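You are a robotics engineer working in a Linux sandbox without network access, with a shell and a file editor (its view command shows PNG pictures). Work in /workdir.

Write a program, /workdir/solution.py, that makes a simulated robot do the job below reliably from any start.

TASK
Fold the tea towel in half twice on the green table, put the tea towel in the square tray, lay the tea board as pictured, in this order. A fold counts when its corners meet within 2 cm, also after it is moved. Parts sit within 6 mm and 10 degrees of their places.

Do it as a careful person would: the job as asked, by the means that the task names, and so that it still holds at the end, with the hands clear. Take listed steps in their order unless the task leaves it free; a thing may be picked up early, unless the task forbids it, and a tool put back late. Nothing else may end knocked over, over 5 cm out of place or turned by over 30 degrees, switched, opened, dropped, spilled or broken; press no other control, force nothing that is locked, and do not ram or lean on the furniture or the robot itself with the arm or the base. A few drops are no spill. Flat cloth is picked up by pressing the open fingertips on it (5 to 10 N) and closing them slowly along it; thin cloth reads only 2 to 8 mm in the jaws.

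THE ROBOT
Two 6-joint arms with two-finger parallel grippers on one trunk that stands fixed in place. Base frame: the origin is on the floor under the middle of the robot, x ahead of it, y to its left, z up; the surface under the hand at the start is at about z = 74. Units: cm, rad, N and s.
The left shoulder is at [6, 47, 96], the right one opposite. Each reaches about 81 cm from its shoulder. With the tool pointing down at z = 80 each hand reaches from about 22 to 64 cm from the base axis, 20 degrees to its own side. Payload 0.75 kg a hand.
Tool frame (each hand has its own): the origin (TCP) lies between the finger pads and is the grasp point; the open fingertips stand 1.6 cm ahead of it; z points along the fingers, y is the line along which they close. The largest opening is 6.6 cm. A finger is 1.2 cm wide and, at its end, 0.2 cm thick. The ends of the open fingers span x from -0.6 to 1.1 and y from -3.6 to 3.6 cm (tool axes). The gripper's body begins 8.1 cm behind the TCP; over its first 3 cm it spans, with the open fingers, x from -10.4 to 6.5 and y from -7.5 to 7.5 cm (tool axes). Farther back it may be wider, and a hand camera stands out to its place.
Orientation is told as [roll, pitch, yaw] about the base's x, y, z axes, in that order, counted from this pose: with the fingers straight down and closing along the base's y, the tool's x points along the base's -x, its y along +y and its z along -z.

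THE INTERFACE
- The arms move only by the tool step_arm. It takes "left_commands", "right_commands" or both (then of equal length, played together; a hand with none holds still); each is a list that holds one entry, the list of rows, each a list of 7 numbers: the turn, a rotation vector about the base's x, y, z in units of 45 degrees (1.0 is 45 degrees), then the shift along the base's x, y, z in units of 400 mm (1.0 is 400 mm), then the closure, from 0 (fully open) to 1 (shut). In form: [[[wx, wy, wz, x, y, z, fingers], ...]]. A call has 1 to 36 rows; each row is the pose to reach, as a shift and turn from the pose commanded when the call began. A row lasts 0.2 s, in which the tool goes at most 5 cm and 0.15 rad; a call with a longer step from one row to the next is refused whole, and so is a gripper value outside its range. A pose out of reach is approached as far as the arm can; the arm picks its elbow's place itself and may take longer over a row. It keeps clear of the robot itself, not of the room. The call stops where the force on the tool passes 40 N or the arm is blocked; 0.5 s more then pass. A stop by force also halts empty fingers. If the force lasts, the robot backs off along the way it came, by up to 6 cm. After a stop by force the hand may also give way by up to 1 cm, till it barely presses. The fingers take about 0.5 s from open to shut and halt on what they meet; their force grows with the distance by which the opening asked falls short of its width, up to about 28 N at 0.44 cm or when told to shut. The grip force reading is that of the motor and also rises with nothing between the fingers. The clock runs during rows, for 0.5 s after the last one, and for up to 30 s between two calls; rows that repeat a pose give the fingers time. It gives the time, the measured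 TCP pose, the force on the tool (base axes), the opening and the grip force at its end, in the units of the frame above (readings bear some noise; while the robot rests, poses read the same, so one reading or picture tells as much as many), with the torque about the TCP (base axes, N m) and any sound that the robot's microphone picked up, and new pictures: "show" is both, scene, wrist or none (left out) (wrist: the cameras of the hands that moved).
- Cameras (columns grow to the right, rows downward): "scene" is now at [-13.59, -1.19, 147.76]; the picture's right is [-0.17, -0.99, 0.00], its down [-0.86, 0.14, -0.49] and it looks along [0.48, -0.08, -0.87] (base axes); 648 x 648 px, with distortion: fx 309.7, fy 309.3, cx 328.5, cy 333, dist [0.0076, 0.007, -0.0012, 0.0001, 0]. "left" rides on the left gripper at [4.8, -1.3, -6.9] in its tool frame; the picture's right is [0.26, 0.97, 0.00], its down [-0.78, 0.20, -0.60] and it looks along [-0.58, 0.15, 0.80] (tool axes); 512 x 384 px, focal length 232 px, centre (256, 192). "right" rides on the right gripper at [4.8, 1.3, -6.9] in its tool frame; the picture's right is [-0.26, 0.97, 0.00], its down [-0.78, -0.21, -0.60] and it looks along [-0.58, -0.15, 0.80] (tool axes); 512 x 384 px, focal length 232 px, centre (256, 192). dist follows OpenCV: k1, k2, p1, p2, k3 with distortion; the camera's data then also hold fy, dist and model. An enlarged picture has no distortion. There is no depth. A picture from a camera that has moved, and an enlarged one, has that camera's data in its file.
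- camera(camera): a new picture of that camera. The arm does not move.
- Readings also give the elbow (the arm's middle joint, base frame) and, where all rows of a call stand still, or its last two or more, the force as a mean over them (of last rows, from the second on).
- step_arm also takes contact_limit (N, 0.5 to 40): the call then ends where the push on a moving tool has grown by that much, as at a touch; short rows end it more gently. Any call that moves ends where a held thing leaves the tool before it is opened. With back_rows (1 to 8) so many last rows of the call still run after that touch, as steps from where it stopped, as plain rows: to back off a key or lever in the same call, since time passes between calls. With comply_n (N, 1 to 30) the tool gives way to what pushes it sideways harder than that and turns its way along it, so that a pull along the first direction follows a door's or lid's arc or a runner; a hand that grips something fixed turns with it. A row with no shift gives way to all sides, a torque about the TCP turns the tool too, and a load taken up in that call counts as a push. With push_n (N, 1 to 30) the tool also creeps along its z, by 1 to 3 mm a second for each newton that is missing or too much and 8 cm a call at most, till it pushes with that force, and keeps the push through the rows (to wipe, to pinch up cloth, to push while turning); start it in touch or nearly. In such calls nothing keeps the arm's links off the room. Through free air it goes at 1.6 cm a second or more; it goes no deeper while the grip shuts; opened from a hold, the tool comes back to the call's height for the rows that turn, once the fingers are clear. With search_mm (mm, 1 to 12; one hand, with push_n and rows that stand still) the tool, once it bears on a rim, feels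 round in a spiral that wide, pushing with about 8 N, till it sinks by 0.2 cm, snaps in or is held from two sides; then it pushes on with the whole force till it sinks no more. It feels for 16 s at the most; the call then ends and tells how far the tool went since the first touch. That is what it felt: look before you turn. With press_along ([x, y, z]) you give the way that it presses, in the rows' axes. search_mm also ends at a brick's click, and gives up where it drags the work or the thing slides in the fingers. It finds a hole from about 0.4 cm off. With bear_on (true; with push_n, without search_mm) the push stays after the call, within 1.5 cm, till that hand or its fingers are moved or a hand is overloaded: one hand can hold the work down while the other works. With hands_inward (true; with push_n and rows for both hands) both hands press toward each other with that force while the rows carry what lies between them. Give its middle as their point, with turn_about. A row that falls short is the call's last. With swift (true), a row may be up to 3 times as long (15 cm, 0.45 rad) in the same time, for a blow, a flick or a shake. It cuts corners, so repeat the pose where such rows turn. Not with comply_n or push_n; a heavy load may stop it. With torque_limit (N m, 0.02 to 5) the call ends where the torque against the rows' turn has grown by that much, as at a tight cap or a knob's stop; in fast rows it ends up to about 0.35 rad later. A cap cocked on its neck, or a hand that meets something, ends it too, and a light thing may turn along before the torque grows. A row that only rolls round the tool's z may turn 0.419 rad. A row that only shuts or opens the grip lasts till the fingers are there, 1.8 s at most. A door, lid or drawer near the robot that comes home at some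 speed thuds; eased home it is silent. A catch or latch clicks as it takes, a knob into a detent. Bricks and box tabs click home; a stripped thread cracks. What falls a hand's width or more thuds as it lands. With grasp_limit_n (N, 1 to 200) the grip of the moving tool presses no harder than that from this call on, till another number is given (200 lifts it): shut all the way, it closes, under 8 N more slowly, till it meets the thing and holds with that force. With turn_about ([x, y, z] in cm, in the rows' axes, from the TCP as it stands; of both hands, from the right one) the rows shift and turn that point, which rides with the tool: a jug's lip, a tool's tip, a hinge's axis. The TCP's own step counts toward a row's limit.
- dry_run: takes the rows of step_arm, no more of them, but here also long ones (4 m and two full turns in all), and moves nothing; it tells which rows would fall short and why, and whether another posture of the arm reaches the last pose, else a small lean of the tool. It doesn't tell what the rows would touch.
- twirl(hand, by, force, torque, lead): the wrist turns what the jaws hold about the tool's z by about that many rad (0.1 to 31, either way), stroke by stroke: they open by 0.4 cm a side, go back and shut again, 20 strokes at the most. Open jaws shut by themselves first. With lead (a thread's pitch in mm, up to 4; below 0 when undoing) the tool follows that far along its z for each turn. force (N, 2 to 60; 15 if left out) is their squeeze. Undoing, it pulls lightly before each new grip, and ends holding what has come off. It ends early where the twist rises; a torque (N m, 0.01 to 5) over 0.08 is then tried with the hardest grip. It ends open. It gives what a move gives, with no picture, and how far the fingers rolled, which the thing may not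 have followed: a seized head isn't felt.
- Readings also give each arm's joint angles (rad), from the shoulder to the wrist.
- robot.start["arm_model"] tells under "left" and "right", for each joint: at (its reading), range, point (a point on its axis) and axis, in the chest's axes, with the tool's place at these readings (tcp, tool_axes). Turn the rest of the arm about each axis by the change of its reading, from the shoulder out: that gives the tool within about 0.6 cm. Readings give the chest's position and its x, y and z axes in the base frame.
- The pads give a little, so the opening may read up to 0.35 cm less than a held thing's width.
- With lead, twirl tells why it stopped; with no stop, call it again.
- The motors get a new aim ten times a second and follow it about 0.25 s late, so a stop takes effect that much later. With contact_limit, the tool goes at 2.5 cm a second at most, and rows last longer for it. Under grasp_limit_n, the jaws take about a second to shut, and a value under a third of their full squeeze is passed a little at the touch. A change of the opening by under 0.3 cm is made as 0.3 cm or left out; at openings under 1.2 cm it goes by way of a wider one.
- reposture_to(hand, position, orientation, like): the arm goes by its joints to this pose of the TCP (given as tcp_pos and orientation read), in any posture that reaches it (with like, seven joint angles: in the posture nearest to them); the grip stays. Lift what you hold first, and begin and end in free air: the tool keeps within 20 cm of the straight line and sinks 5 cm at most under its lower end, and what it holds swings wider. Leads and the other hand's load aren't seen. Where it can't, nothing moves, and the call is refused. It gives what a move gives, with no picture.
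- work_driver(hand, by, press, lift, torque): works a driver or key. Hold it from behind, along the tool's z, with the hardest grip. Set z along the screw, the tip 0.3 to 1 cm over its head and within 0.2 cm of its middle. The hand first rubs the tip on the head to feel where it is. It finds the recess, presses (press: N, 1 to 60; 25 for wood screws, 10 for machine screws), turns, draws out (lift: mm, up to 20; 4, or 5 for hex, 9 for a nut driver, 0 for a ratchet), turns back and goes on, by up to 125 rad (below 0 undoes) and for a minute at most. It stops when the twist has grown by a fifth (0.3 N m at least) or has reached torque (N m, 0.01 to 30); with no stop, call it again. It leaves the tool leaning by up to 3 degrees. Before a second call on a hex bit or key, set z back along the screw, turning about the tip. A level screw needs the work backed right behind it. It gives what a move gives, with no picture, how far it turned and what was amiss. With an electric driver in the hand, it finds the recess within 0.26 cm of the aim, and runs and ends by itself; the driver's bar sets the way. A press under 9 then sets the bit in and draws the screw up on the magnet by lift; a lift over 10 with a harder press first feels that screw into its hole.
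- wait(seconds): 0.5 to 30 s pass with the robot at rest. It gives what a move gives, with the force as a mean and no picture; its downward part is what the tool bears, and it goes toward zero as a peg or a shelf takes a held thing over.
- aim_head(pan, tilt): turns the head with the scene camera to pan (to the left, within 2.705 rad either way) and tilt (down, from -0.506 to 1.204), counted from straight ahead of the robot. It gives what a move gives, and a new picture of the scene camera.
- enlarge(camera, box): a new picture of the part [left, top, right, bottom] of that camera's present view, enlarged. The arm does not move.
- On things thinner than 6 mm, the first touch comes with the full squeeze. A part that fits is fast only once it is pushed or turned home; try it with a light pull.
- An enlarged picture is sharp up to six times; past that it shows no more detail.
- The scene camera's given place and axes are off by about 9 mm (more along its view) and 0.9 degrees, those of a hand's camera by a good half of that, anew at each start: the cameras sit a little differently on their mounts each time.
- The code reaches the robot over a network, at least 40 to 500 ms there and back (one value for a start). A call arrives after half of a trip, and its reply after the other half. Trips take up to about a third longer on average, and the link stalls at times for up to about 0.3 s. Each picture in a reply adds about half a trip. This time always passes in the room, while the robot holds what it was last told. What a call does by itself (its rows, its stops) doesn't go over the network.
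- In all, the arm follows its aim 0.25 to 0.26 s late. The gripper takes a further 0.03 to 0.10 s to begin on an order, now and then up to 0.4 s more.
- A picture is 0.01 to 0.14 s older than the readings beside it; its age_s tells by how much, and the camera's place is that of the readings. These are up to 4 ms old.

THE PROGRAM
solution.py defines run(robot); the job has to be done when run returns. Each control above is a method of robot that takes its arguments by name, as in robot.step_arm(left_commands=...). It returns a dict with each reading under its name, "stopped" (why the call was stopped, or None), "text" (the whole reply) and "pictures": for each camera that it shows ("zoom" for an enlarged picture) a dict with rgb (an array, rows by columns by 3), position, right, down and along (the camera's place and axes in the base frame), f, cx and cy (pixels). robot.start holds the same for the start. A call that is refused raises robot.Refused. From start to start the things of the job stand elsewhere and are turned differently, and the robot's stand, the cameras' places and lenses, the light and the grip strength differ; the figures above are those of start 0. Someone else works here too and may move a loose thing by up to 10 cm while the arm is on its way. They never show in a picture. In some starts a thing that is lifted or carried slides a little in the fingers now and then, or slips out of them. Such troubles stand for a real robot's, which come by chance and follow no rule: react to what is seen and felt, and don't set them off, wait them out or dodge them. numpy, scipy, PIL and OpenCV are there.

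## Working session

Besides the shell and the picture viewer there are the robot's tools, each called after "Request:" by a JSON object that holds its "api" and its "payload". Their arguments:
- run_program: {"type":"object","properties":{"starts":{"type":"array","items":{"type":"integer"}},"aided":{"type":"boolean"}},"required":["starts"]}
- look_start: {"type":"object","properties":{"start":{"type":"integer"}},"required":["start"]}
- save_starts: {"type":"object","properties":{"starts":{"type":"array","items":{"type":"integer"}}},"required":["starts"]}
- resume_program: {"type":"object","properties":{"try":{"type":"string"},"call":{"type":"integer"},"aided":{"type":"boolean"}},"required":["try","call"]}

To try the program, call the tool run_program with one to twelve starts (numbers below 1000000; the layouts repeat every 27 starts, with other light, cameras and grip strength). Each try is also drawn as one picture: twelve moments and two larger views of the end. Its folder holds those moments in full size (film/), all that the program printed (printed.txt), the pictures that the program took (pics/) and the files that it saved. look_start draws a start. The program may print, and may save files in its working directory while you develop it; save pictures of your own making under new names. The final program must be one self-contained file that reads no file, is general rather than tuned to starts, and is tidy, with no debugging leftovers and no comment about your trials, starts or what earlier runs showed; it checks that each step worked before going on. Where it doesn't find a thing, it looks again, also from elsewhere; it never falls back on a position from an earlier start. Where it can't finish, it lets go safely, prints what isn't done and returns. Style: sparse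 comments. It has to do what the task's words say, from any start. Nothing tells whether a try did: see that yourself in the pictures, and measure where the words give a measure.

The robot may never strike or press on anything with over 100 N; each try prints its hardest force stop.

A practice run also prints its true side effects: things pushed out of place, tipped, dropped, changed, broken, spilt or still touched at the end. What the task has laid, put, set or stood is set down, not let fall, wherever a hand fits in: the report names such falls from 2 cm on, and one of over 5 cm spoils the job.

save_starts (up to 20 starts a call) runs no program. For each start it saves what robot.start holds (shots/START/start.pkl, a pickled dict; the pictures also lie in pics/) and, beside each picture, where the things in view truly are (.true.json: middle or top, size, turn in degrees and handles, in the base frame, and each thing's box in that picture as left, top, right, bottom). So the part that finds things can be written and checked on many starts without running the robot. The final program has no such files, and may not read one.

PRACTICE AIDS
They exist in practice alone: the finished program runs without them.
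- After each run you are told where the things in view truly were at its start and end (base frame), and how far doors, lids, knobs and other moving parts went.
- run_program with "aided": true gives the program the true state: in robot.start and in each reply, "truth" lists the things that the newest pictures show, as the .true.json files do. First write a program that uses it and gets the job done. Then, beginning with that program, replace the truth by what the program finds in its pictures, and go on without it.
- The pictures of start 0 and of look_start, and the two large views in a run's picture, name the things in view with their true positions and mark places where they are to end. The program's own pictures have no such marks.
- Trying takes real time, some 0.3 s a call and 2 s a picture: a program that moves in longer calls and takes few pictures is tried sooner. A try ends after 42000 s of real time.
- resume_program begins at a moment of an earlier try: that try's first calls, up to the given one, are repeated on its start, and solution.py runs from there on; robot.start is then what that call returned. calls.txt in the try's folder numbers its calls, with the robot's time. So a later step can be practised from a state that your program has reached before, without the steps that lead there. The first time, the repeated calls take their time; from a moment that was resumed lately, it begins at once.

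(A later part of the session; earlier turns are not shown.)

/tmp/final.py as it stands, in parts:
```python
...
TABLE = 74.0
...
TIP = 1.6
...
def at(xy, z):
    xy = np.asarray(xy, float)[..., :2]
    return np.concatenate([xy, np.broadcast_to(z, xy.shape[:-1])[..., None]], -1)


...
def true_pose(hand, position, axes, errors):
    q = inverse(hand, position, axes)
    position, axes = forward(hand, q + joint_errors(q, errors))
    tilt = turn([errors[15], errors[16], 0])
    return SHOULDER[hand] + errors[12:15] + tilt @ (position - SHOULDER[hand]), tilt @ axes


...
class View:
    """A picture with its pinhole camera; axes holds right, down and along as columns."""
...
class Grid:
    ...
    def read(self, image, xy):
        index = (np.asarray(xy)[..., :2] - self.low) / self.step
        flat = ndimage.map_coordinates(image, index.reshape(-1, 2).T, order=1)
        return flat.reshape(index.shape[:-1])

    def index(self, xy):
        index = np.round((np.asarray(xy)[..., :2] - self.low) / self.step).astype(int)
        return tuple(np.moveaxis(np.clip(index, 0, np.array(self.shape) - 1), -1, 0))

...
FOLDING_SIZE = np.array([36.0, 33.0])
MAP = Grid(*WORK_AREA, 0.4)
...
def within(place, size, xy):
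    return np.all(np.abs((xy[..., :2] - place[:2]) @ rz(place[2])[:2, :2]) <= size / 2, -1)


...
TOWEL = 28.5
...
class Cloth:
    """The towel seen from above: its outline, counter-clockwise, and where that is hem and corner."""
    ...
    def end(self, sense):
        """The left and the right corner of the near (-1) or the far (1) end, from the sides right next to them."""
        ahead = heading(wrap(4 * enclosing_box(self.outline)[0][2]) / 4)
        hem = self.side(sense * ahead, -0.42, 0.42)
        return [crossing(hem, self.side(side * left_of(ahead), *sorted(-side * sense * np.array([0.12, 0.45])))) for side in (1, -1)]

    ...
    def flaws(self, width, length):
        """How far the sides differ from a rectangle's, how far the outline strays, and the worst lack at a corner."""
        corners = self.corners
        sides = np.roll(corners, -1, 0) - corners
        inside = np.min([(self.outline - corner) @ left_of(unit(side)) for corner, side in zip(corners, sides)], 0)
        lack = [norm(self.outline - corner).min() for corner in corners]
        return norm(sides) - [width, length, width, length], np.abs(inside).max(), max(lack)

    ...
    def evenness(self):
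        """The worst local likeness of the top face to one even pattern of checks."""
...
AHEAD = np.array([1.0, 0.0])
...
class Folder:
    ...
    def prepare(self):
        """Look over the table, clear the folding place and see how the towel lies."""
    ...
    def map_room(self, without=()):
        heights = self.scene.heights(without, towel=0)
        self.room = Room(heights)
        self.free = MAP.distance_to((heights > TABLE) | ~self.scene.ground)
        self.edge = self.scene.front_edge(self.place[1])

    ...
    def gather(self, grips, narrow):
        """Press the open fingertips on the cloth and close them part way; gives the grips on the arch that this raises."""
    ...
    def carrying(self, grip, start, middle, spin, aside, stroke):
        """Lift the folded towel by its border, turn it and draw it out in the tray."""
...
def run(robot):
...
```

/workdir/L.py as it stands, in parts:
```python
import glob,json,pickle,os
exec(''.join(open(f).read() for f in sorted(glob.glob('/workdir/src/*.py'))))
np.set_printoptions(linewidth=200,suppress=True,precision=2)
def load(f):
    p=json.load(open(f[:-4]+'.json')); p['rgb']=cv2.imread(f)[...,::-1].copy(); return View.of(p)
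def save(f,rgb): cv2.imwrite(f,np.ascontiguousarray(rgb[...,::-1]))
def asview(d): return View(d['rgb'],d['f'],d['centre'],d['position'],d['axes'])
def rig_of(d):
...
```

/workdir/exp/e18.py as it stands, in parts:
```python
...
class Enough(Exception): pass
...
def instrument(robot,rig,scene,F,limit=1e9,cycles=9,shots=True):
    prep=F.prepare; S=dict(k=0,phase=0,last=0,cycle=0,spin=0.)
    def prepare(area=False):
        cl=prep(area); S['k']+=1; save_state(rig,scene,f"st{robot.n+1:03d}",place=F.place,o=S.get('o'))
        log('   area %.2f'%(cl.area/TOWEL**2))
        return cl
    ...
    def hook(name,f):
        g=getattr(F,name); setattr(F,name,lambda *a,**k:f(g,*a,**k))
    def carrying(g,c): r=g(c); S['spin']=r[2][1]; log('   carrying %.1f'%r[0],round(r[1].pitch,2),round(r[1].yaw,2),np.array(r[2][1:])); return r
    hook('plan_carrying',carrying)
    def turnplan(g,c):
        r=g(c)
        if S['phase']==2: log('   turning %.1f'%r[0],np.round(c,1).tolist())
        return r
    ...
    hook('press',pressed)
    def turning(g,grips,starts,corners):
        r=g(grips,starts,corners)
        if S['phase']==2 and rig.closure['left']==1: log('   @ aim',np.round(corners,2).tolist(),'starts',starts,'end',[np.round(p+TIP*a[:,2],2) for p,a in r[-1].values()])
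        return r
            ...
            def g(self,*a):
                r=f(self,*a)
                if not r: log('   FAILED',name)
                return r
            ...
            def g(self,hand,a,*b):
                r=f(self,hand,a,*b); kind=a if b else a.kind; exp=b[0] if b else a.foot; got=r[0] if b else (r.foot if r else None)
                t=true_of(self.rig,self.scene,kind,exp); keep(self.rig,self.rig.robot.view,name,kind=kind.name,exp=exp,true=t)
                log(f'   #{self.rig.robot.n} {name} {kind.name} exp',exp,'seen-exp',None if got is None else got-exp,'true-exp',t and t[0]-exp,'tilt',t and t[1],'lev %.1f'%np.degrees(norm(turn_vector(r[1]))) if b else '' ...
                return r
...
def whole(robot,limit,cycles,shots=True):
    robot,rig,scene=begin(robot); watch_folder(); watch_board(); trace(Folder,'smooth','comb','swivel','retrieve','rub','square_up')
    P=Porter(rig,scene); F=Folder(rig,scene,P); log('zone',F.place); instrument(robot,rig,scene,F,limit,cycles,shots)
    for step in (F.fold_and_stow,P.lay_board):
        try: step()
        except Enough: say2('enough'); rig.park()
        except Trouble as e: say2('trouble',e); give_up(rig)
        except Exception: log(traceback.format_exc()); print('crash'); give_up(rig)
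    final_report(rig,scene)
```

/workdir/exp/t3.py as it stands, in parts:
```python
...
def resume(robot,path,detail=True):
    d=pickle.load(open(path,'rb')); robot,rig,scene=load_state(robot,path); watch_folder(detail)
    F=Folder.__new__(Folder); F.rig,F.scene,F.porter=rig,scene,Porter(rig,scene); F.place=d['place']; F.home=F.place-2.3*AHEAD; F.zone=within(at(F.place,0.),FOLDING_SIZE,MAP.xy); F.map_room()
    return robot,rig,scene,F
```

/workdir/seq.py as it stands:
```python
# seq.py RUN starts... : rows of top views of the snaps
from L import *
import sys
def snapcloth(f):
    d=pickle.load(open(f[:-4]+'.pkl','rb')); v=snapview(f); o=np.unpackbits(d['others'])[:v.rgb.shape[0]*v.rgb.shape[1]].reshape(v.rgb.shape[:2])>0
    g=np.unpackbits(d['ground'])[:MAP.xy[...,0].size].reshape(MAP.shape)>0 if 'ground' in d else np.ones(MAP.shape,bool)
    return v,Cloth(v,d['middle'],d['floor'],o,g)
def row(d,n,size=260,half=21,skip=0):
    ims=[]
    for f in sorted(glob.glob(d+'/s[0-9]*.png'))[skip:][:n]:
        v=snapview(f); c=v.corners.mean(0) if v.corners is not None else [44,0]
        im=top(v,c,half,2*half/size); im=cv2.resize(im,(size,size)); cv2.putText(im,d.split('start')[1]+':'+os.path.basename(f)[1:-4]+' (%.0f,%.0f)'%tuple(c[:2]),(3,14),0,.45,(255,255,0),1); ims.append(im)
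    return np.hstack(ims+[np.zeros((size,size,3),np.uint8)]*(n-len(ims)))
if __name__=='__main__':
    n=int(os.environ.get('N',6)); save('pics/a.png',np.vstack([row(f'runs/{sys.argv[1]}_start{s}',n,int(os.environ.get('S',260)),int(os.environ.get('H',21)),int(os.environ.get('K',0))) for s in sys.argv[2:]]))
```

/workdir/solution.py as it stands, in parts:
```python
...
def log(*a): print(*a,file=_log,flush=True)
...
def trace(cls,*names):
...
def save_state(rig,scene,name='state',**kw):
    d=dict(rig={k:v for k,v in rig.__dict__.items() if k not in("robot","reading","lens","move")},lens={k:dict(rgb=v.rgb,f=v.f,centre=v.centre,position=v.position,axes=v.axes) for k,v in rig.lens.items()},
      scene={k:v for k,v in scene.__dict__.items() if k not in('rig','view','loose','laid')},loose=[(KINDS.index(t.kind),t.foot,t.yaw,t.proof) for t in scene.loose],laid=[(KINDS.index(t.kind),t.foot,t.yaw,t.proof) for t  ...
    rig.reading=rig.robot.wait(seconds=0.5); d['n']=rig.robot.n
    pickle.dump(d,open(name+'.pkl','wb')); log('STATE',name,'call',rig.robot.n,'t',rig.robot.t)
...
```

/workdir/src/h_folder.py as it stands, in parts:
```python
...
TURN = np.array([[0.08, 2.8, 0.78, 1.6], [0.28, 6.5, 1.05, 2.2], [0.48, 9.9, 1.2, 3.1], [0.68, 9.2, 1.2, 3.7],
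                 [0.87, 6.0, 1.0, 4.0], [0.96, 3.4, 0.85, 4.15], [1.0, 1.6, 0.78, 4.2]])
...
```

```bash
cd /workdir && cat L.py | head -30; cat > sq.py <<'EOF'
import glob, pickle, sys
exec(''.join(open(f).read() for f in sorted(glob.glob('src/*.py'))))
np.set_printoptions(precision=1,suppress=True)
rows=[]
for f in sorted(glob.glob('runs/0[5-9]*/s[0-9][0-9][0-9].pkl')+glob.glob('runs/0[5-9]*/s[0-9][0-9][0-9][0-9].pkl')):
    d=pickle.load(open(f,'rb'))
    c=d.get('corners')
    if c is None or 'others' not in d: continue
    m=cdist(c,c).max()
    if m>6: continue
    rgb=cv2.imread(f[:-4]+'.png')[...,::-1]
    v=View(rgb=rgb,f=d['f'],centre=d['centre'],position=d['position'],axes=d['axes']); v.green=d['green']
    ground=np.unpackbits(d['ground'])[:np.prod(MAP.shape)].reshape(MAP.shape).astype(bool)
    others=np.unpackbits(d['others'])[:rgb.shape[0]*rgb.shape[1]].reshape(rgb.shape[:2]).astype(bool)
    try:
        cl=Cloth(v,d['middle'],d['floor'],others,ground); s,a,b=cl.flaws(TOWEL/2,TOWEL/2); e=cl.evenness()
        print(f[5:-4],'mis %.1f'%m,'zmax %.1f'%(c[:,2].max()-TABLE),s,'%.1f %.1f ev %.2f'%(a,b,e),'floor %.1f'%d['floor'],flush=True)
    except Exception as e: print(f,m,repr(e))
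EOF
timeout 550 python3 sq.py | sort -k3 -n | cut -c1-110
```

```text
import glob,json,pickle,os
exec(''.join(open(f).read() for f in sorted(glob.glob('/workdir/src/*.py'))))
np.set_printoptions(linewidth=200,suppress=True,precision=2)
def load(f):
    p=json.load(open(f[:-4]+'.json')); p['rgb']=cv2.imread(f)[...,::-1].copy(); return View.of(p)
def save(f,rgb): cv2.imwrite(f,np.ascontiguousarray(rgb[...,::-1]))
def asview(d): return View(d['rgb'],d['f'],d['centre'],d['position'],d['axes'])
def rig_of(d):
    c=pickle.load(open(d+'/calib.pkl','rb')); r=Rig.__new__(Rig); r.errors=c['errors']; r.head_errors=c['head']; r.mount=c['mount']; r.green={k:load(d+f'/pics/000_{k}.png').table_colour() for k in ('scene','left','right')}; return r,c
def snapview(f):
    d=pickle.load(open(f[:-4]+'.pkl','rb')); v=View(cv2.imread(f)[...,::-1].copy(),d['f'],d['centre'],d['position'],d['axes'],d['green']); v.corners=d['corners']; return v
def top(v,c,half=19,step=.04,z=TABLE+.1,marks=()):
    g=Grid(np.array(c[:2])-half,np.array(c[:2])+half-step/2,step); im=np.ascontiguousarray(g.rectify(v,v.rgb,z))
    for k,p in enumerate(marks):
        i,j=g.index(p); cv2.circle(im,(int(j),int(i)),4,(255,0,0),1)
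    return np.ascontiguousarray(im[::-1,::-1])
078_start40/s285 mis 0.7 zmax 1.1 [-0.1 -0.2  0.   0.3] 0.6 0.8 ev 0.37 floor 74.5
072_start57/s244 mis 1.0 zmax 0.8 [ 0.7  0.4 -0.3  1. ] 0.3 0.5 ev 0.67 floor 74.0
072_start57/s259 mis 1.0 zmax 0.8 [ 0.7  0.3 -0.   0.2] 0.7 0.5 ev 0.65 floor 74.0
078_start40/s248 mis 1.0 zmax 0.9 [ 0.1 -0.3  0.1 -0.1] 0.5 0.4 ev 0.27 floor 74.0
054_start14/s191 mis 1.3 zmax 0.4 [ 0.3  1.2 -0.1  1.1] 0.5 0.8 ev 0.69 floor 74.0
069_start1/s387 mis 1.3 zmax 1.3 [ 0.3 -0.2 -0.1  3.3] 0.9 1.5 ev 0.15 floor 74.0
059_start14/s226 mis 1.6 zmax 0.2 [0.8 1.4 0.  1.3] 1.4 1.8 ev 0.72 floor 74.0
059_start14/s214 mis 1.7 zmax 0.1 [ 0.9  1.3 -0.1  1.4] 1.4 1.9 ev 0.72 floor 74.0
056_start14/s190 mis 1.8 zmax 0.3 [ 1.   1.2 -0.2  1.8] 1.5 1.9 ev 0.59 floor 74.0
075_start30/s257 mis 1.8 zmax 0.8 [ 0.2  0.1 -0.2  2.3] 0.7 0.8 ev 0.65 floor 74.0
055_start14/s191 mis 1.9 zmax 0.7 [ 1.   1.1 -0.2  1.6] 1.2 1.4 ev 0.50 floor 74.0
072_start39/s181 mis 1.9 zmax 0.7 [ 0.6  0.9 -0.1  1.3] 0.6 0.8 ev 0.70 floor 74.0
075_start84/s264 mis 1.9 zmax 0.8 [ 0.4 -0.9  0.5  0.7] 0.8 1.0 ev 0.13 floor 74.0
056_start14/s200 mis 2.0 zmax 0.2 [ 1.2  1.2 -0.2  1.9] 1.6 2.0 ev 0.67 floor 74.0
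057_start14/s202 mis 2.0 zmax 0.2 [ 1.1  1.2 -0.2  1.9] 1.5 1.9 ev 0.67 floor 74.0
057_start14/s214 mis 2.0 zmax 0.2 [ 1.1  1.2 -0.   1.8] 1.5 1.9 ev 0.71 floor 74.0
057_start14/s226 mis 2.0 zmax 0.2 [1.2 1.2 0.  1.8] 1.6 2.0 ev 0.64 floor 74.0
058_start14/s202 mis 2.0 zmax 0.2 [ 1.1  1.2 -0.2  1.9] 1.5 1.9 ev 0.67 floor 74.0
059_start14/s202 mis 2.0 zmax 0.2 [ 1.1  1.2 -0.2  1.9] 1.5 1.9 ev 0.67 floor 74.0
070_start3/s205 mis 2.1 zmax 0.8 [ 0.9  1.1 -0.   0.9] 0.7 1.0 ev 0.12 floor 74.0
069_start1/s371 mis 2.2 zmax 0.4 [ 0.2  0.8 -0.1  0.6] 0.6 0.8 ev 0.64 floor 74.0
075_start84/s284 mis 2.2 zmax 1.4 [ 2.2  2.4 -0.3 -0.6] 1.5 2.3 ev -0.12 floor 74.0
051_start14/s196 mis 2.3 zmax 0.9 [0.4 1.7 0.3 1. ] 1.0 1.5 ev 0.70 floor 74.0
068_start9/s302 mis 2.3 zmax 0.5 [0.  1.1 0.3 1.7] 1.1 1.5 ev 0.42 floor 74.0
069_start3/s239 mis 2.3 zmax 1.6 [1.6 2.2 1.6 1.6] 1.1 1.4 ev -0.49 floor 74.0
069_start3/s248 mis 2.3 zmax 1.6 [1.7 2.2 1.5 1.5] 1.1 1.5 ev -0.49 floor 74.0
070_start21/s200 mis 2.3 zmax 0.5 [1.2 0.9 0.2 1.5] 1.4 1.7 ev 0.40 floor 74.0
070_start21/s254 mis 2.3 zmax 0.5 [1.1 0.9 0.2 1.5] 1.5 1.8 ev 0.39 floor 74.0
070_start21/s285 mis 2.3 zmax 0.9 [1.2 0.6 1.  1. ] 0.9 1.0 ev -0.09 floor 74.0
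069_start3/s223 mis 2.4 zmax 0.7 [0.9 1.4 0.7 0.8] 1.2 1.7 ev 0.41 floor 74.0
070_start21/s269 mis 2.4 zmax 0.5 [1.2 1.2 0.1 1.2] 1.2 1.5 ev 0.42 floor 74.0
072_start39/s196 mis 2.4 zmax 0.6 [ 0.9  0.6 -0.6  1.2] 1.0 1.0 ev 0.61 floor 74.0
070_start1/s285 mis 2.5 zmax 0.6 [ 1.1  0.7 -1.3  2.5] 1.0 1.3 ev 0.12 floor 74.0
070_start12/s205 mis 2.5 zmax 0.6 [ 0.8  0.1 -0.3  1.5] 0.5 0.9 ev -0.33 floor 74.0
070_start12/s221 mis 2.5 zmax 1.1 [ 1.2  1.3  0.7 -1. ] 1.0 1.2 ev -0.34 floor 74.0
060_start9/s182 mis 2.6 zmax 0.9 [ 0.6  1.2 -0.3  2.8] 1.2 1.6 ev 0.68 floor 74.0
070_start12/s190 mis 2.6 zmax 0.6 [ 0.7  0.4 -0.3  1.6] 0.6 0.8 ev -0.37 floor 74.0
074_start39/s211 mis 2.6 zmax 0.8 [0.8 0.9 0.4 2.4] 0.9 1.0 ev 0.10 floor 74.0
075_start30/s277 mis 2.6 zmax 1.0 [ 2.7  1.7 -0.  -2.8] 1.4 2.4 ev -0.29 floor 74.0
075_start41/s198 mis 2.7 zmax 0.3 [ 0.8 -0.2  0.1  2.3] 1.4 1.8 ev 0.71 floor 74.0
072_start95/s246 mis 2.9 zmax 0.8 [ 2.2  0.1 -0.3  3.1] 1.4 1.8 ev 0.46 floor 74.0
075_start12/s185 mis 3.0 zmax 0.2 [0.3 0.5 0.3 1.2] 0.8 1.0 ev 0.72 floor 74.0
075_start39/s180 mis 3.0 zmax 0.5 [ 1.2 -0.  -0.4  2. ] 1.4 2.2 ev 0.19 floor 74.0
050_start14/s188 mis 3.1 zmax 0.3 [ 0.6  0.6 -0.1  1.7] 0.7 0.8 ev 0.69 floor 74.0
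072_start12/s199 mis 3.1 zmax 0.8 [0.3 1.  0.2 2.5] 1.3 1.6 ev -0.19 floor 74.0
072_start30/s260 mis 3.1 zmax 1.0 [0.3 0.2 0.2 3.2] 1.8 2.2 ev -0.46 floor 74.0
072_start39/s213 mis 3.1 zmax 1.2 [ 2.6  1.4 -0.3 -0.7] 1.2 1.7 ev -0.34 floor 74.0
072_start57/s275 mis 3.1 zmax 1.4 [0.6 1.4 0.7 1. ] 1.0 1.1 ev -0.24 floor 74.0
075_start57/s222 mis 3.1 zmax 0.4 [ 2.1  2.3 -0.9  1.5] 1.7 2.0 ev 0.40 floor 74.0
052_start14/s189 mis 3.2 zmax 0.5 [ 1.1  0.5 -0.1  1.7] 1.4 1.6 ev 0.68 floor 74.0
052_start14/s210 mis 3.2 zmax 0.5 [ 1.2  0.6 -0.2  1.7] 1.4 1.6 ev 0.68 floor 74.0
053_start14/s192 mis 3.2 zmax 0.5 [ 2.   0.4 -0.6  1.4] 1.5 2.0 ev 0.38 floor 74.0
053_start14/s213 mis 3.2 zmax 0.5 [ 1.9  0.3 -0.6  1.5] 1.4 1.9 ev 0.40 floor 74.0
075_start48/s208 mis 3.2 zmax 0.3 [ 1.4  2.5 -0.2  2. ] 1.3 1.5 ev 0.66 floor 74.0
075_start48/s230 mis 3.2 zmax 0.3 [ 1.4  2.5 -0.2  2. ] 1.3 1.5 ev 0.66 floor 74.0
070_start5/s330 mis 3.4 zmax 0.7 [ 1.  -0.   0.2  3.1] 1.7 2.1 ev 0.45 floor 74.0
070_start2/s217 mis 3.5 zmax 0.5 [ 0.5  0.8 -0.2  2.4] 0.8 0.9 ev 0.35 floor 74.0
077_start41/s250 mis 3.5 zmax 0.3 [0.3 1.  0.  0.8] 0.4 0.6 ev 0.40 floor 74.0
069_start21/s311 mis 3.6 zmax 0.2 [-0.9  0.5 -0.9  2.9] 0.7 0.9 ev 0.26 floor 74.0
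069_start21/s366 mis 3.6 zmax 0.2 [-0.9  0.4 -0.9  2.9] 0.7 0.9 ev 0.25 floor 74.0
070_start7/s224 mis 3.6 zmax 0.6 [ 2.6  0.3 -0.7  2.2] 1.4 2.0 ev 0.62 floor 74.0
070_start3/s237 mis 3.7 zmax 1.8 [2.7 0.2 2.1 0.8] 0.9 1.3 ev -0.25 floor 74.0
073_start39/s199 mis 3.7 zmax 0.7 [0.3 1.7 0.1 3.5] 1.7 2.1 ev -0.38 floor 74.0
075_start68/s185 mis 3.7 zmax 0.5 [ 1.3  0.1 -0.6  3.1] 1.4 1.8 ev 0.53 floor 74.0
077_start41/s299 mis 3.7 zmax 0.8 [1.1 0.7 0.9 1.5] 0.9 1.0 ev 0.56 floor 74.0
068_start14/s240 mis 3.8 zmax 0.3 [ 3.2  2.2 -1.5  1.6] 1.9 2.7 ev 0.07 floor 74.0
068_start14/s246 mis 3.8 zmax 0.3 [ 3.3  2.2 -1.5  1.6] 1.9 2.7 ev 0.10 floor 74.0
070_start3/s220 mis 3.8 zmax 1.0 [ 0.3  1.3 -0.1  0.6] 1.4 0.6 ev 0.38 floor 74.0
072_start3/s255 mis 3.8 zmax 0.6 [ 0.9 -1.2  0.1 -0.4] 0.8 0.8 ev 0.21 floor 74.0
075_start48/s251 mis 3.8 zmax 2.6 [ 0.8  0.5  0.7 -0.5] 1.4 1.8 ev -0.24 floor 74.0
072_start95/s262 mis 4.2 zmax 1.3 [2.7 0.4 0.8 1.7] 0.8 1.2 ev -0.11 floor 74.0
075_start21/s199 mis 4.2 zmax 0.2 [0.4 2.2 0.3 2.8] 0.8 1.0 ev 0.67 floor 74.0
078_start42/s221 mis 4.3 zmax 1.9 [ 0.5  1.2 -0.7 -1.8] 1.0 1.5 ev 0.08 floor 74.0
075_start41/s218 mis 4.4 zmax 1.0 [ 2.6  2.1 -0.2 -1.8] 1.7 2.5 ev 0.06 floor 74.0
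069_start21/s382 mis 4.5 zmax 0.6 [3.7 0.7 1.6 0.9] 2.3 3.2 ev 0.33 floor 74.0
070_start1/s302 mis 4.5 zmax 1.2 [1.8 0.5 0.1 0.9] 0.8 1.2 ev -0.50 floor 74.0
071_start8/s324 mis 4.5 zmax 0.7 [ 3.2  0.5 -0.6  2.9] 2.2 2.7 ev 0.24 floor 74.0
071_start21/s301 mis 4.6 zmax 0.6 [0.2 1.3 0.8 1.9] 2.0 1.8 ev -0.18 floor 74.0
071_start3/s308 mis 4.7 zmax 1.1 [ 2.6  2.4 -0.5  1.9] 2.7 3.8 ev -0.43 floor 74.0
068_start4/s226 mis 4.8 zmax 0.4 [0.4 1.4 1.7 1.2] 0.8 1.3 ev -0.43 floor 74.0
071_start9/s317 mis 4.9 zmax 0.8 [0.4 1.2 0.1 4.2] 1.6 2.2 ev -0.17 floor 74.0
075_start12/s205 mis 4.9 zmax 1.0 [ 3.8  2.4 -0.1 -1.5] 1.6 2.1 ev -0.54 floor 74.0
069_start10/s308 mis 5.0 zmax 0.3 [0.2 0.8 0.1 1.1] 0.6 0.8 ev 0.67 floor 74.0
071_start2/s316 mis 5.0 zmax 0.6 [ 3.8  0.5 -0.7  1.6] 2.7 3.4 ev -0.20 floor 74.0
072_start21/s257 mis 5.0 zmax 1.1 [ 1.6  0.2 -0.3  4.5] 2.6 3.6 ev 0.48 floor 74.0
071_start0/s317 mis 5.3 zmax 0.7 [-0.   2.5  0.4  1.8] 1.8 1.4 ev 0.23 floor 74.0
068_start7/s200 mis 5.5 zmax 0.4 [ 4.3  4.6 -0.6  0.6] 2.7 3.8 ev 0.08 floor 74.0
069_start7/s222 mis 5.5 zmax 0.1 [ 5.1  3.8 -1.5  2.3] 4.1 6.2 ev -0.20 floor 74.0
069_start7/s228 mis 5.5 zmax 0.1 [ 5.1  3.7 -1.5  2.3] 4.1 6.1 ev -0.19 floor 74.0
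069_start7/s241 mis 5.5 zmax 0.1 [ 5.   3.9 -1.4  2.3] 4.0 5.9 ev -0.17 floor 74.0
070_start6/s222 mis 5.5 zmax 1.0 [ 2.2  0.6 -0.9  4.8] 2.8 4.0 ev -0.60 floor 74.0
070_start17/s184 mis 5.9 zmax 0.5 [ 3.9 -0.3 -0.3  3.5] 2.4 3.4 ev 0.35 floor 74.0
```

```bash
cd /workdir && python3 - <<'EOF'
from ed import Ed
s=open('exp/e18.py').read()
s=s.replace("""    def prepare(area=False):
        cl=prep(area); S['k']+=1; save_state(rig,scene,f"st{robot.n+1:03d}",place=F.place,o=S.get('o'))""","""    def prepare():
        cl=prep(); S['k']+=1; save_state(rig,scene,f"st{robot.n+1:03d}",folder={k:getattr(F,k) for k in ('place','strip','square','headroom')},o=S.get('o'))""")
s=s.replace("""    def carrying(g,c): r=g(c); S['spin']=r[2][1]; log('   carrying %.1f'%r[0],round(r[1].pitch,2),round(r[1].yaw,2),np.array(r[2][1:])); return r""",
"""    def carrying(g,grip,c): r=g(grip,c); S['spin']=r[1][1]; log('   carrying %.1f'%r[0],round(grip.pitch,2),round(grip.yaw,2),np.array(r[1][1:])); return r""")
s=s.replace("""        if S['phase']==2: log('   turning %.1f'%r[0],np.round(c,1).tolist())""","""        if S['phase']==2: log('   turning %.1f'%r[0],np.round(c,1).tolist(),r[1] and [(h[0],round(p.gather.pitch,2),round(p.entry.pitch,2),round(p.end.pitch,2),round(p.entry.yaw,2),round(p.end.yaw,2),np.abs(p.steps-TURN).max(0).round(2).tolist()) for h,p in r[1].items()])""")
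a=s.index("    def turning(g,grips,starts,corners):"); b=s.index("    return S\n")
s=s[:a]+"""    def taking(g,c): r=g(c); S['phase']==3 and log('   taking %.1f'%r[0],np.round(c,1).tolist()); return r
    hook('plan_taking',taking)
    global turning
    turn0=turning
    def turning(hand,grip,start,corners,steps):
        r=turn0(hand,grip,start,corners,steps)
        if S['phase']==2 and rig.closure['left']==1: log('   @ aim',hand,np.round(corners,2).tolist(),'start',start,'grip',grip.xy,'end',np.round(r[-1][0]+TIP*r[-1][1][:,2],2))
        return r
"""+s[b:]
s=s.replace("trace(Folder,'smooth','comb','swivel','retrieve','rub','square_up')","trace(Folder,'smooth','comb','swivel','retrieve','rub','square_up','shift','take_end'); trace(Porter,'pull')")
s=s.replace("log('zone',F.place)","log('zone',F.place,F.strip,F.square)")
open('exp/e18.py','w').write(s)
s=open('exp/t3.py').read()
s=s.replace("F.place=d['place']; F.home=F.place-2.3*AHEAD; F.zone=within(at(F.place,0.),FOLDING_SIZE,MAP.xy); F.map_room()","F.__dict__.update(d['folder']); F.map_room()")
open('exp/t3.py','w').write(s)
open('exp/r21.py','w').write("def run(robot): whole(robot,420,1)\n")
EOF
grep -n "def pull" -A32 src/f_hands.py; grep -n "def clear" -B12 -A22 src/f_hands.py; cat src/*.py > /tmp/final.py; python3 names.py /tmp/final.py; ./build.sh exp/t3.py exp/e18.py exp/r21.py; python3 names.py solution.py | head; cat all27.txt | tail -12
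```

```text
224:    def pull(self, pot):
225-        """Draw the pot nearer by its handle or spout if it stands too far off for its mouth; tells whether that was tried."""
226-        rig, hand = self.rig, min(HANDS, key=lambda hand: norm(pot.foot - SHOULDER[hand]))
227-        if norm((pot.foot - SHOULDER[hand])[:2]) < 65.5 or self.pulls == 3:
228-            return False
229-        pot.yaw = self.heading_of(pot)
230-        plan = plan_pull(self.scene, hand, pot)
231-        if plan is None:
232-            return False
233-        position, axes, shift = plan
234-        self.pulls += 1
235-        self.fly(hand, position - LOOK_BACK * axes[:, 2], axes, LIMB_JAWS)
236-        if self.approach(hand, position, axes, -axes[:, 2], 1.8, 0.25):
237-            rig.move({hand: [(None, None, 0.0)] * 2}, grasp_limit_n=200)
238-            if 0.3 < rig.opening(hand) < 1.8:
239-                position = rig.position(hand)
240-                rig.move({hand: [(position + part * shift + 0.9 * UP, axes, None) for part in (0.08, 1)]}, speed=0.8, rows=3)
241-                rig.go(hand, position + shift + 0.1 * UP, axes, rows=3)
242-        position, axes = rig.pose(hand)
243-        rig.move({hand: [(None, None, LIMB_JAWS)] * 2 + [(position - back * axes[:, 2], None, None) for back in (2.5, LOOK_BACK)]}, rows=3)
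244-        return True
245-
246-    def ease(self, thing):
247-        return min(costs.min() for costs in self.options(thing, thing).values())
248-
249-    def set_aside(self, thing, keep_out):
250-        """Move a thing to a free spot of the table outside an area."""
251-        taking, room = self.options(thing, thing), Room(self.scene.heights([thing]))
252-        takers = [hand for hand in HANDS if np.isfinite(taking[hand]).any()]
253-        if not takers:
254-            return False
255-        reach = np.min([norm(MAP.xy - SHOULDER[hand][:2]) for hand in takers], 0)
256-        margin = MAP.distance_to(keep_out) - thing.kind.span
266-
267-    def make_way(self, thing):
268-        """Move the nearest neighbour that can be taken away from a thing that cannot."""
269-        for neighbour in sorted(self.scene.loose, key=lambda near: norm(near.foot - thing.foot))[1:4]:
270-            if norm(neighbour.foot - thing.foot) < 13 and self.ease(neighbour) < np.inf:
271-                return self.set_aside(neighbour, norm(MAP.xy - thing.foot[:2]) < 13)
272-        return False
273-
274-    def in_the_way(self, headroom):
275-        return [thing for thing in self.scene.loose
276-                if MAP.distance_to(headroom < thing.kind.height)[MAP.index(thing.foot)] < thing.kind.span - 0.3]
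277-
278:    def clear(self, headroom):
279-        """Take the tea things away from where they are taller than a map of the table allows."""
280-        for _ in range(16):
281-            inside = self.in_the_way(headroom)
282-            if not inside:
283-                return
284-            thing = min(inside, key=self.ease)
285-            if self.ease(thing) < np.inf:
286-                self.set_aside(thing, headroom < thing.kind.height)
287-            elif not self.make_way(thing):
288-                return
289-            self.scene.survey()
290-
291-    def search(self):
292-        """Look over the table with the hands' cameras for things that the head does not see."""
293-        for hand, side in (("right", -1), ("left", 1)):
294-            for x, y in ((30, 22), (30, 52), (48, 50), (48, 20), (36, 0)):
295-                if not any(self.scene.missing(kind) for kind in KINDS):
296-                    return
297-                position = np.array([x, side * y, TABLE + 27])
298-                self.fly(hand, position, facing(position, at([x + 18, side * y], TABLE), 0.65, 0.0), JAW)
299-                view = self.rig.calibrated(hand, self.rig.raw_look(hand, position - 27 * UP, 60))
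300-                self.scene.spot(view, [x - 5, side * y - 22], [x + 38, side * y + 22])
unused defs ['run']
unused globals ['run']
unknown attrs []
unused defs ['board_only', 'resume', 'run', 'say', 'start_number', 'watch_porter']
unused globals ['board_only', 'resume', 'run', 'say', 'start_number', 'sys', 'watch_porter']
unknown attrs ['__dict__']
15 pl[44.  0.] strip[41.65 -0.5 ] turn 0.6 [1. 1. 1. 1.]  sq[0. 0.] take 1.0/1.0 p0.75 carry 0.2 [-0.18  0.   18.  ] halve 2.8 (array([0., 0., 0.]), (0.15, 0.6)) moves 5  t2,4,2 | there 0.6 shift False and:l0 sqshift False and:l0 flat True
16 pl[44.  -9.6] strip[41.65 -5.1 ] turn 1.9 [2. 2. 2. 2.]  sq[-6. -3.] take 0.7/2.3 p0.7 carry 0.3 [ 0.06  0.   18.  ] halve 5.3 (array([ 4.5, -1.5, -0.5]), (0.15, 0.6)) moves 5  t3,4,5 | there inf shift True [np.float64(0.5), np.float64(0.4)] sqshift True [np.float64(0.8), np.float64(0.6)] flat True
17 pl[43.6 -6.4] strip[41.65 -1.9 ] turn 0.7 [1. 1. 2. 1.]  sq[-6.  0.] take 0.7/inf p0.7 carry 0.3 [ 0.06  0.   18.  ] halve 5.3 (array([ 4.5, -3. , -0.5]), (0.15, 0.6)) moves 5  t3,4,4 | there inf shift True [np.float64(0.4), np.float64(0.4)] sqshift True [np.float64(0.7), np.float64(0.7)] flat True
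18 pl[ 43.6 -14.4] strip[40.4  -8.65] turn 2.6 [2. 3. 4. 2.]  sq[-9.  0.] take 0.7/inf p0.7 carry 0.4 [ 0.06  0.   18.  ] halve 6.2 (array([ 3.  , -1.5 , -0.25]), (0.15, 0.2)) moves 4  t4,4,3 | there inf shift True [np.float64(0.2), np.float64(0.0)] sqshift False [np.float64(0.2), np.float64(0.0)] flat True
19 pl[44.  -7.6] strip[41.65 -8.1 ] turn 1.7 [2. 2. 2. 1.]  sq[-3.  0.] take 0.8/1.8 p0.7 carry 0.3 [-0.18  0.   18.  ] halve 4.8 (array([0., 0., 0.]), (0.15, 0.2)) moves 4  t3,3,7 | there 1.7 shift False and:l30 sqshift True [np.float64(0.8), np.float64(0.5)] flat True
20 pl[48.4 -7.6] strip[45.2 -3.1] turn 1.3 [2. 2. 2. 1.]  sq[-6.  0.] take 0.7/7.1 p0.7 carry 0.4 [ 0.18  0.   18.  ] halve 4.6 (array([ 0. , -1.5,  0. ]), (0.4, 0.2)) moves 4  t4,3,4 | there 2.8 shift True [np.float64(0.4), np.float64(0.6)] sqshift True [np.float64(0.7), np.float64(0.7)] flat True
21 pl[44.  -3.6] strip[41.65 -0.35] turn 0.6 [1. 1. 1. 1.]  sq[0. 0.] take 1.0/1.0 p0.75 carry 0.1 [ 0.06  0.   18.  ] halve 2.7 (array([0., 0., 0.]), (0.15, 0.6)) moves 4  t2,6,3 | there 0.6 shift False cup:l0 sqshift False cup:l0 flat True
22 pl[ 44.  -11.2] strip[41.65 -5.45] turn 0.9 [1. 1. 2. 1.]  sq[-3.  0.] take 0.6/0.9 p0.75 carry 1.9 [ 1.26  0.   15.  ] halve 5.4 (array([ 4.5,  0. , -0.5]), (0.15, 0.6)) moves 3  t3,3,10 | there inf shift True [np.float64(0.5), np.float64(0.4)] sqshift True [np.float64(0.8), np.float64(0.6)] flat True
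23 pl[ 43.6 -20.8] strip[ 39.15 -15.05] turn 4.8 [6. 5. 5. 6.]  sq[-9.  3.] take 0.7/inf p0.75 carry 1.0 [ 0.18 -0.3  18.  ] halve inf None moves 4  t4,4,0 sqshift False cup:r0 flat True
24 pl[ 44.  -15.2] strip[ 40.4 -10.7] turn 2.8 [3. 3. 4. 3.]  sq[-6.  3.] take 0.7/inf p0.7 carry 0.3 [ 0.06  0.   18.  ] halve 6.5 (array([ 3.  , -3.  , -0.25]), (0.15, 0.2)) moves 6  t6,6,3 | there inf shift True [np.float64(0.4), np.float64(0.0)] sqshift True [np.float64(0.7), np.float64(0.7)] flat True
25 pl[44.  -6.4] strip[41.65 -8.15] turn 1.3 [2. 2. 2. 1.]  sq[-3.  0.] take 0.7/1.9 p0.75 carry 0.3 [-0.18  0.   18.  ] halve 4.9 (array([0., 0., 0.]), (0.15, 0.2)) moves 5  t3,4,8 | there 1.3 shift False cup:l10 sqshift True [np.float64(0.8), np.float64(0.5)] flat True
26 pl[43.6  0. ] strip[41.65 -0.5 ] turn 0.6 [1. 1. 1. 1.]  sq[0. 0.] take 1.0/1.0 p0.75 carry 0.1 [ 0.06  0.   18.  ] halve 2.8 (array([0., 0., 0.]), (0.15, 0.6)) moves 4  t2,4,2 | there 0.6 shift False cup:l10 sqshift False cup:l10 flat True
```

```bash
cd /workdir && cat dry.py; cat fake.py; cat all27.py | head -50
```

```text
# dry runs of Folder steps on saved states with a teleporting rig
from L import *
import time,sys
from seq import snapcloth
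class FakeRig(Rig):
    def __init__(s):
        s.closure={h:0. for h in HANDS}; s.P={h:(PARK[h],tool(bearing(h,PARK[h]))) for h in HANDS}; s.worst=0; s.rows=0
    def pose(s,h): return s.P[h]
    def opening(s,h): return max(0.4,JAW*(1-s.closure[h]))
    def play(s,tracks,**o):
        for h,r in tracks.items():
            s.P[h]=r[-1][:2]; s.closure[h]=r[-1][2]; s.worst=max(s.worst,*(strain(h,p,a) for p,a,_ in r))
        s.rows+=len(r)
def folder(path):
    d=pickle.load(open(path,'rb')); scene=Scene.__new__(Scene); scene.__dict__.update(d['scene']); rig=scene.rig=FakeRig()
    scene.loose,scene.laid=[[Thing(KINDS[k],f,y,p) for k,f,y,p in d[n]] for n in('loose','laid')]
    F=Folder.__new__(Folder); F.rig,F.scene,F.porter=rig,scene,Porter(rig,scene); F.place=d['place']; F.home=F.place-2.3*AHEAD; F.map_room()
    f=os.path.dirname(path)+'/s%03d.png'%(d['n']-1); v,cl=snapcloth(f); F.prepare=lambda *a:cl
    return F,cl,v
def states(run,s): return sorted(glob.glob(f'runs/{run}_start{s}/st*.pkl'),key=lambda p:int(p.split('/st')[-1][:-4]))
from L import *
from plans import things
import time
KN={'cup stand':STAND,'celadon cup':CUP,'small clay pot':POT,'steel infuser':INFUSER,'clay lid':LID}
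def fake_scene(s):
    T=things(s); S=Scene.__new__(Scene); S.loose=[]; S.laid=[]; S.clutter=np.full(MAP.shape,TABLE)
    for t in T:
        n=t['name']; c=t.get('centre',t.get('top')); pl=np.array([c[0],c[1],np.radians(t.get('yaw',0))])
        if n in KN: S.loose.append(Thing(KN[n],at(c,TABLE),pl[2] if 'pot' in n else 0.))
        elif n=='basket': S.tray=pl
        elif 'tea board' in n: S.board=pl
        elif n=='green table': S.ground=within(pl,np.array(t['size'])+[0,2.5],MAP.xy); tab=c
        elif 'towel' in n:
            S.towel=fill_hull(np.zeros(MAP.shape,np.uint8),np.stack(MAP.index(np.array(t['corners']+t['own_corners'])),-1)[:,::-1])>0
    S.clutter[(MAP.xy[...,0]>tab[0]+14)&(MAP.xy[...,1]>tab[1]-44)&(MAP.xy[...,1]<tab[1]-2)]=TABLE+30
    S.clutter[(MAP.xy[...,1]>tab[1]+23)]=TABLE+2
    return S
def goals(b):
    G=[Thing(STAND,at(on_board(b,r),DECK)) for r in STAND_RINGS]; G.sort(key=lambda g:g.foot[1])
    G+=[Thing(CUP,g.foot+.8*UP) for g in G]; p=at(on_board(b,POT_RING),DECK)
    return G+[Thing(POT,p,b[2]),Thing(INFUSER,p+2.25*UP),Thing(LID,p+5.3*UP)]
if __name__=='__main__':
  for s in range(27):
    t0=time.time(); S=fake_scene(s); S.towel[:]=False; P=Porter(None,S); out=[]
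    for g in goals(S.board):
        c=[t for t in S.loose if t.kind is g.kind]
        if not c: out.append('MISSING'); continue
        t=min(c,key=lambda t:norm(t.foot-g.foot)); o=''
        for k in range(4):
            stop,pl=P.next_leg(t,g) or (None,None)
            if stop is None: o+='FAIL'; break
            r=carry_route(S,t,stop,pl); o+=f"{pl.hand[0]}{np.degrees(pl.lean):.0f}"; t.foot,t.yaw=stop.foot,stop.yaw
            if stop is g: break
        S.loose.remove(t); S.laid.append(t); out.append(g.kind.name[-3:]+':'+o)
    print(s,' '.join(out),round(time.time()-t0),flush=True)
from fake import *
import sys
from multiprocessing import Pool
class FlatCloth:
    def __init__(s,c): s.c=c
    def middle_line(s): return [s.c+[0,TOWEL/2],s.c-[0,TOWEL/2]],np.array([0,-1.])
def one(s):
    t0=time.time(); S=fake_scene(s); P=Porter(None,S); S.survey=lambda:None; out=[]
    def carry(t,p,pl): out.append(f'{t.kind.name[-3:]}:{pl.hand[0]}{np.degrees(pl.lean):.0f}'); t.foot=p.foot; return True
    P.carry=carry; old=[(t,t.foot.copy()) for t in S.loose]
    try: F=Folder(None,S,P)
    except Trouble as e: return f'{s} {e}',np.zeros((160,315,3),np.uint8)
    t1=time.time(); P.clear(F.headroom); F.map_room(); left=[t.kind.name for t in P.in_the_way(F.headroom)]
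    c,pg=F.plan_turning(folded(F.strip,TOWEL)); around=[F.plan_turning(folded(F.strip+d,TOWEL))[0] for d in ([0,1.2],[0,-1.2],[1.2,0],[-1.2,0])]
    c2,g,hp=F.plan_taking(folded(F.square,TOWEL/2)); c3=F.plan_taking(folded(F.strip+[7.1,0],TOWEL/2))[0]; c4,way=F.plan_carrying(g,folded(F.square,TOWEL/2))
    t2=time.time(); hv=[F.plan_halving(FlatCloth(F.place),far) for far in ('right',)]
    txt=f'{s:2d} pl{F.place} strip{F.strip} turn {c:.1f} {np.round(around,0)} '+('' and ' '.join(f'{h[0]}[g{p.gather.pitch} e{p.entry.pitch} {p.end.pitch} sk{p.entry.yaw+SIDE[h]*np.pi/2:.2f},{p.end.yaw+SIDE[h]*np.pi/2:.2f} t{p.steps[6,1:]}]' for h,p in pg.items()) if pg else '')
    txt+=f' sq{F.square-F.strip-[7.125,0]} take {c2:.1f}/{c3:.1f} p{g.pitch} carry {c4:.1f} {np.array(way[1:])} halve '+' '.join(f'{h[0]:.1f} {h[2] and (h[2][0]-at(F.strip,0.),h[2][2:])}' for h in hv)+f' moves {len(out)} {"LEFT "+str(left) if left else ""} t{t1-t0:.0f},{t2-t1:.0f},{time.time()-t2:.0f}'
    F.slide=lambda g,sh: out.append([round(x.pitch,1) for x in g.values()])
    if hv[0][2]:
        st=hv[0][2][0]; c=on_board(st,folded(np.zeros(2),TOWEL)); k=F.plan_turning(c)[0]; txt+=f' | there {k:.1f} shift {F.shift(c,F.strip)} {out[-1]}'
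    txt+=f' sqshift {F.shift(folded(F.strip+[7.1,0],TOWEL/2),F.square)} {out[-1]} flat {F.shift(folded(F.place,TOWEL)+[[0,7],[0,-7],[0,-7],[0,7]],F.place-[4,0])}'
    h=S.heights(towel=0); im=np.zeros(MAP.shape+(3,),np.uint8); im[S.ground]=(170,210,170); im[S.ground&(F.headroom<4)]=(210,230,190); im[S.ground&(F.headroom<1.15)]=(240,245,215)
    im[within(at(F.strip,0.),np.array([TOWEL,TOWEL/2]),MAP.xy)]=(190,190,255); im[within(at(F.square,0.),np.array([TOWEL/2,TOWEL/2]),MAP.xy)]=(140,140,255); im[h>TABLE]=np.stack([np.clip(160-(h-TABLE)*25,0,255)]*3,-1)[h>TABLE]
    im=np.ascontiguousarray(im[::-1,::-1]); px=lambda p:(MAP.shape[1]-1-int(MAP.index(p)[1]),MAP.shape[0]-1-int(MAP.index(p)[0]))
    for t,o in old:
        if norm(t.foot-o)>1: cv2.line(im,px(o),px(t.foot),(255,0,0),1)
    im=np.ascontiguousarray(im[25:]); cv2.putText(im,str(s),(4,16),0,.5,(255,255,255),1)
    return txt,im
if __name__=='__main__':
    cv2.setNumThreads(1); L=[int(a) for a in sys.argv[1:]] or range(27); ims=[]
    with Pool(2) as p:
        for txt,im in p.imap(one,L): print(txt,flush=True); ims.append(im)
    while len(ims)%4: ims.append(0*ims[0])
    save('pics/a.png',np.vstack([np.hstack(ims[i:i+4]) for i in range(0,len(ims),4)]))
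```

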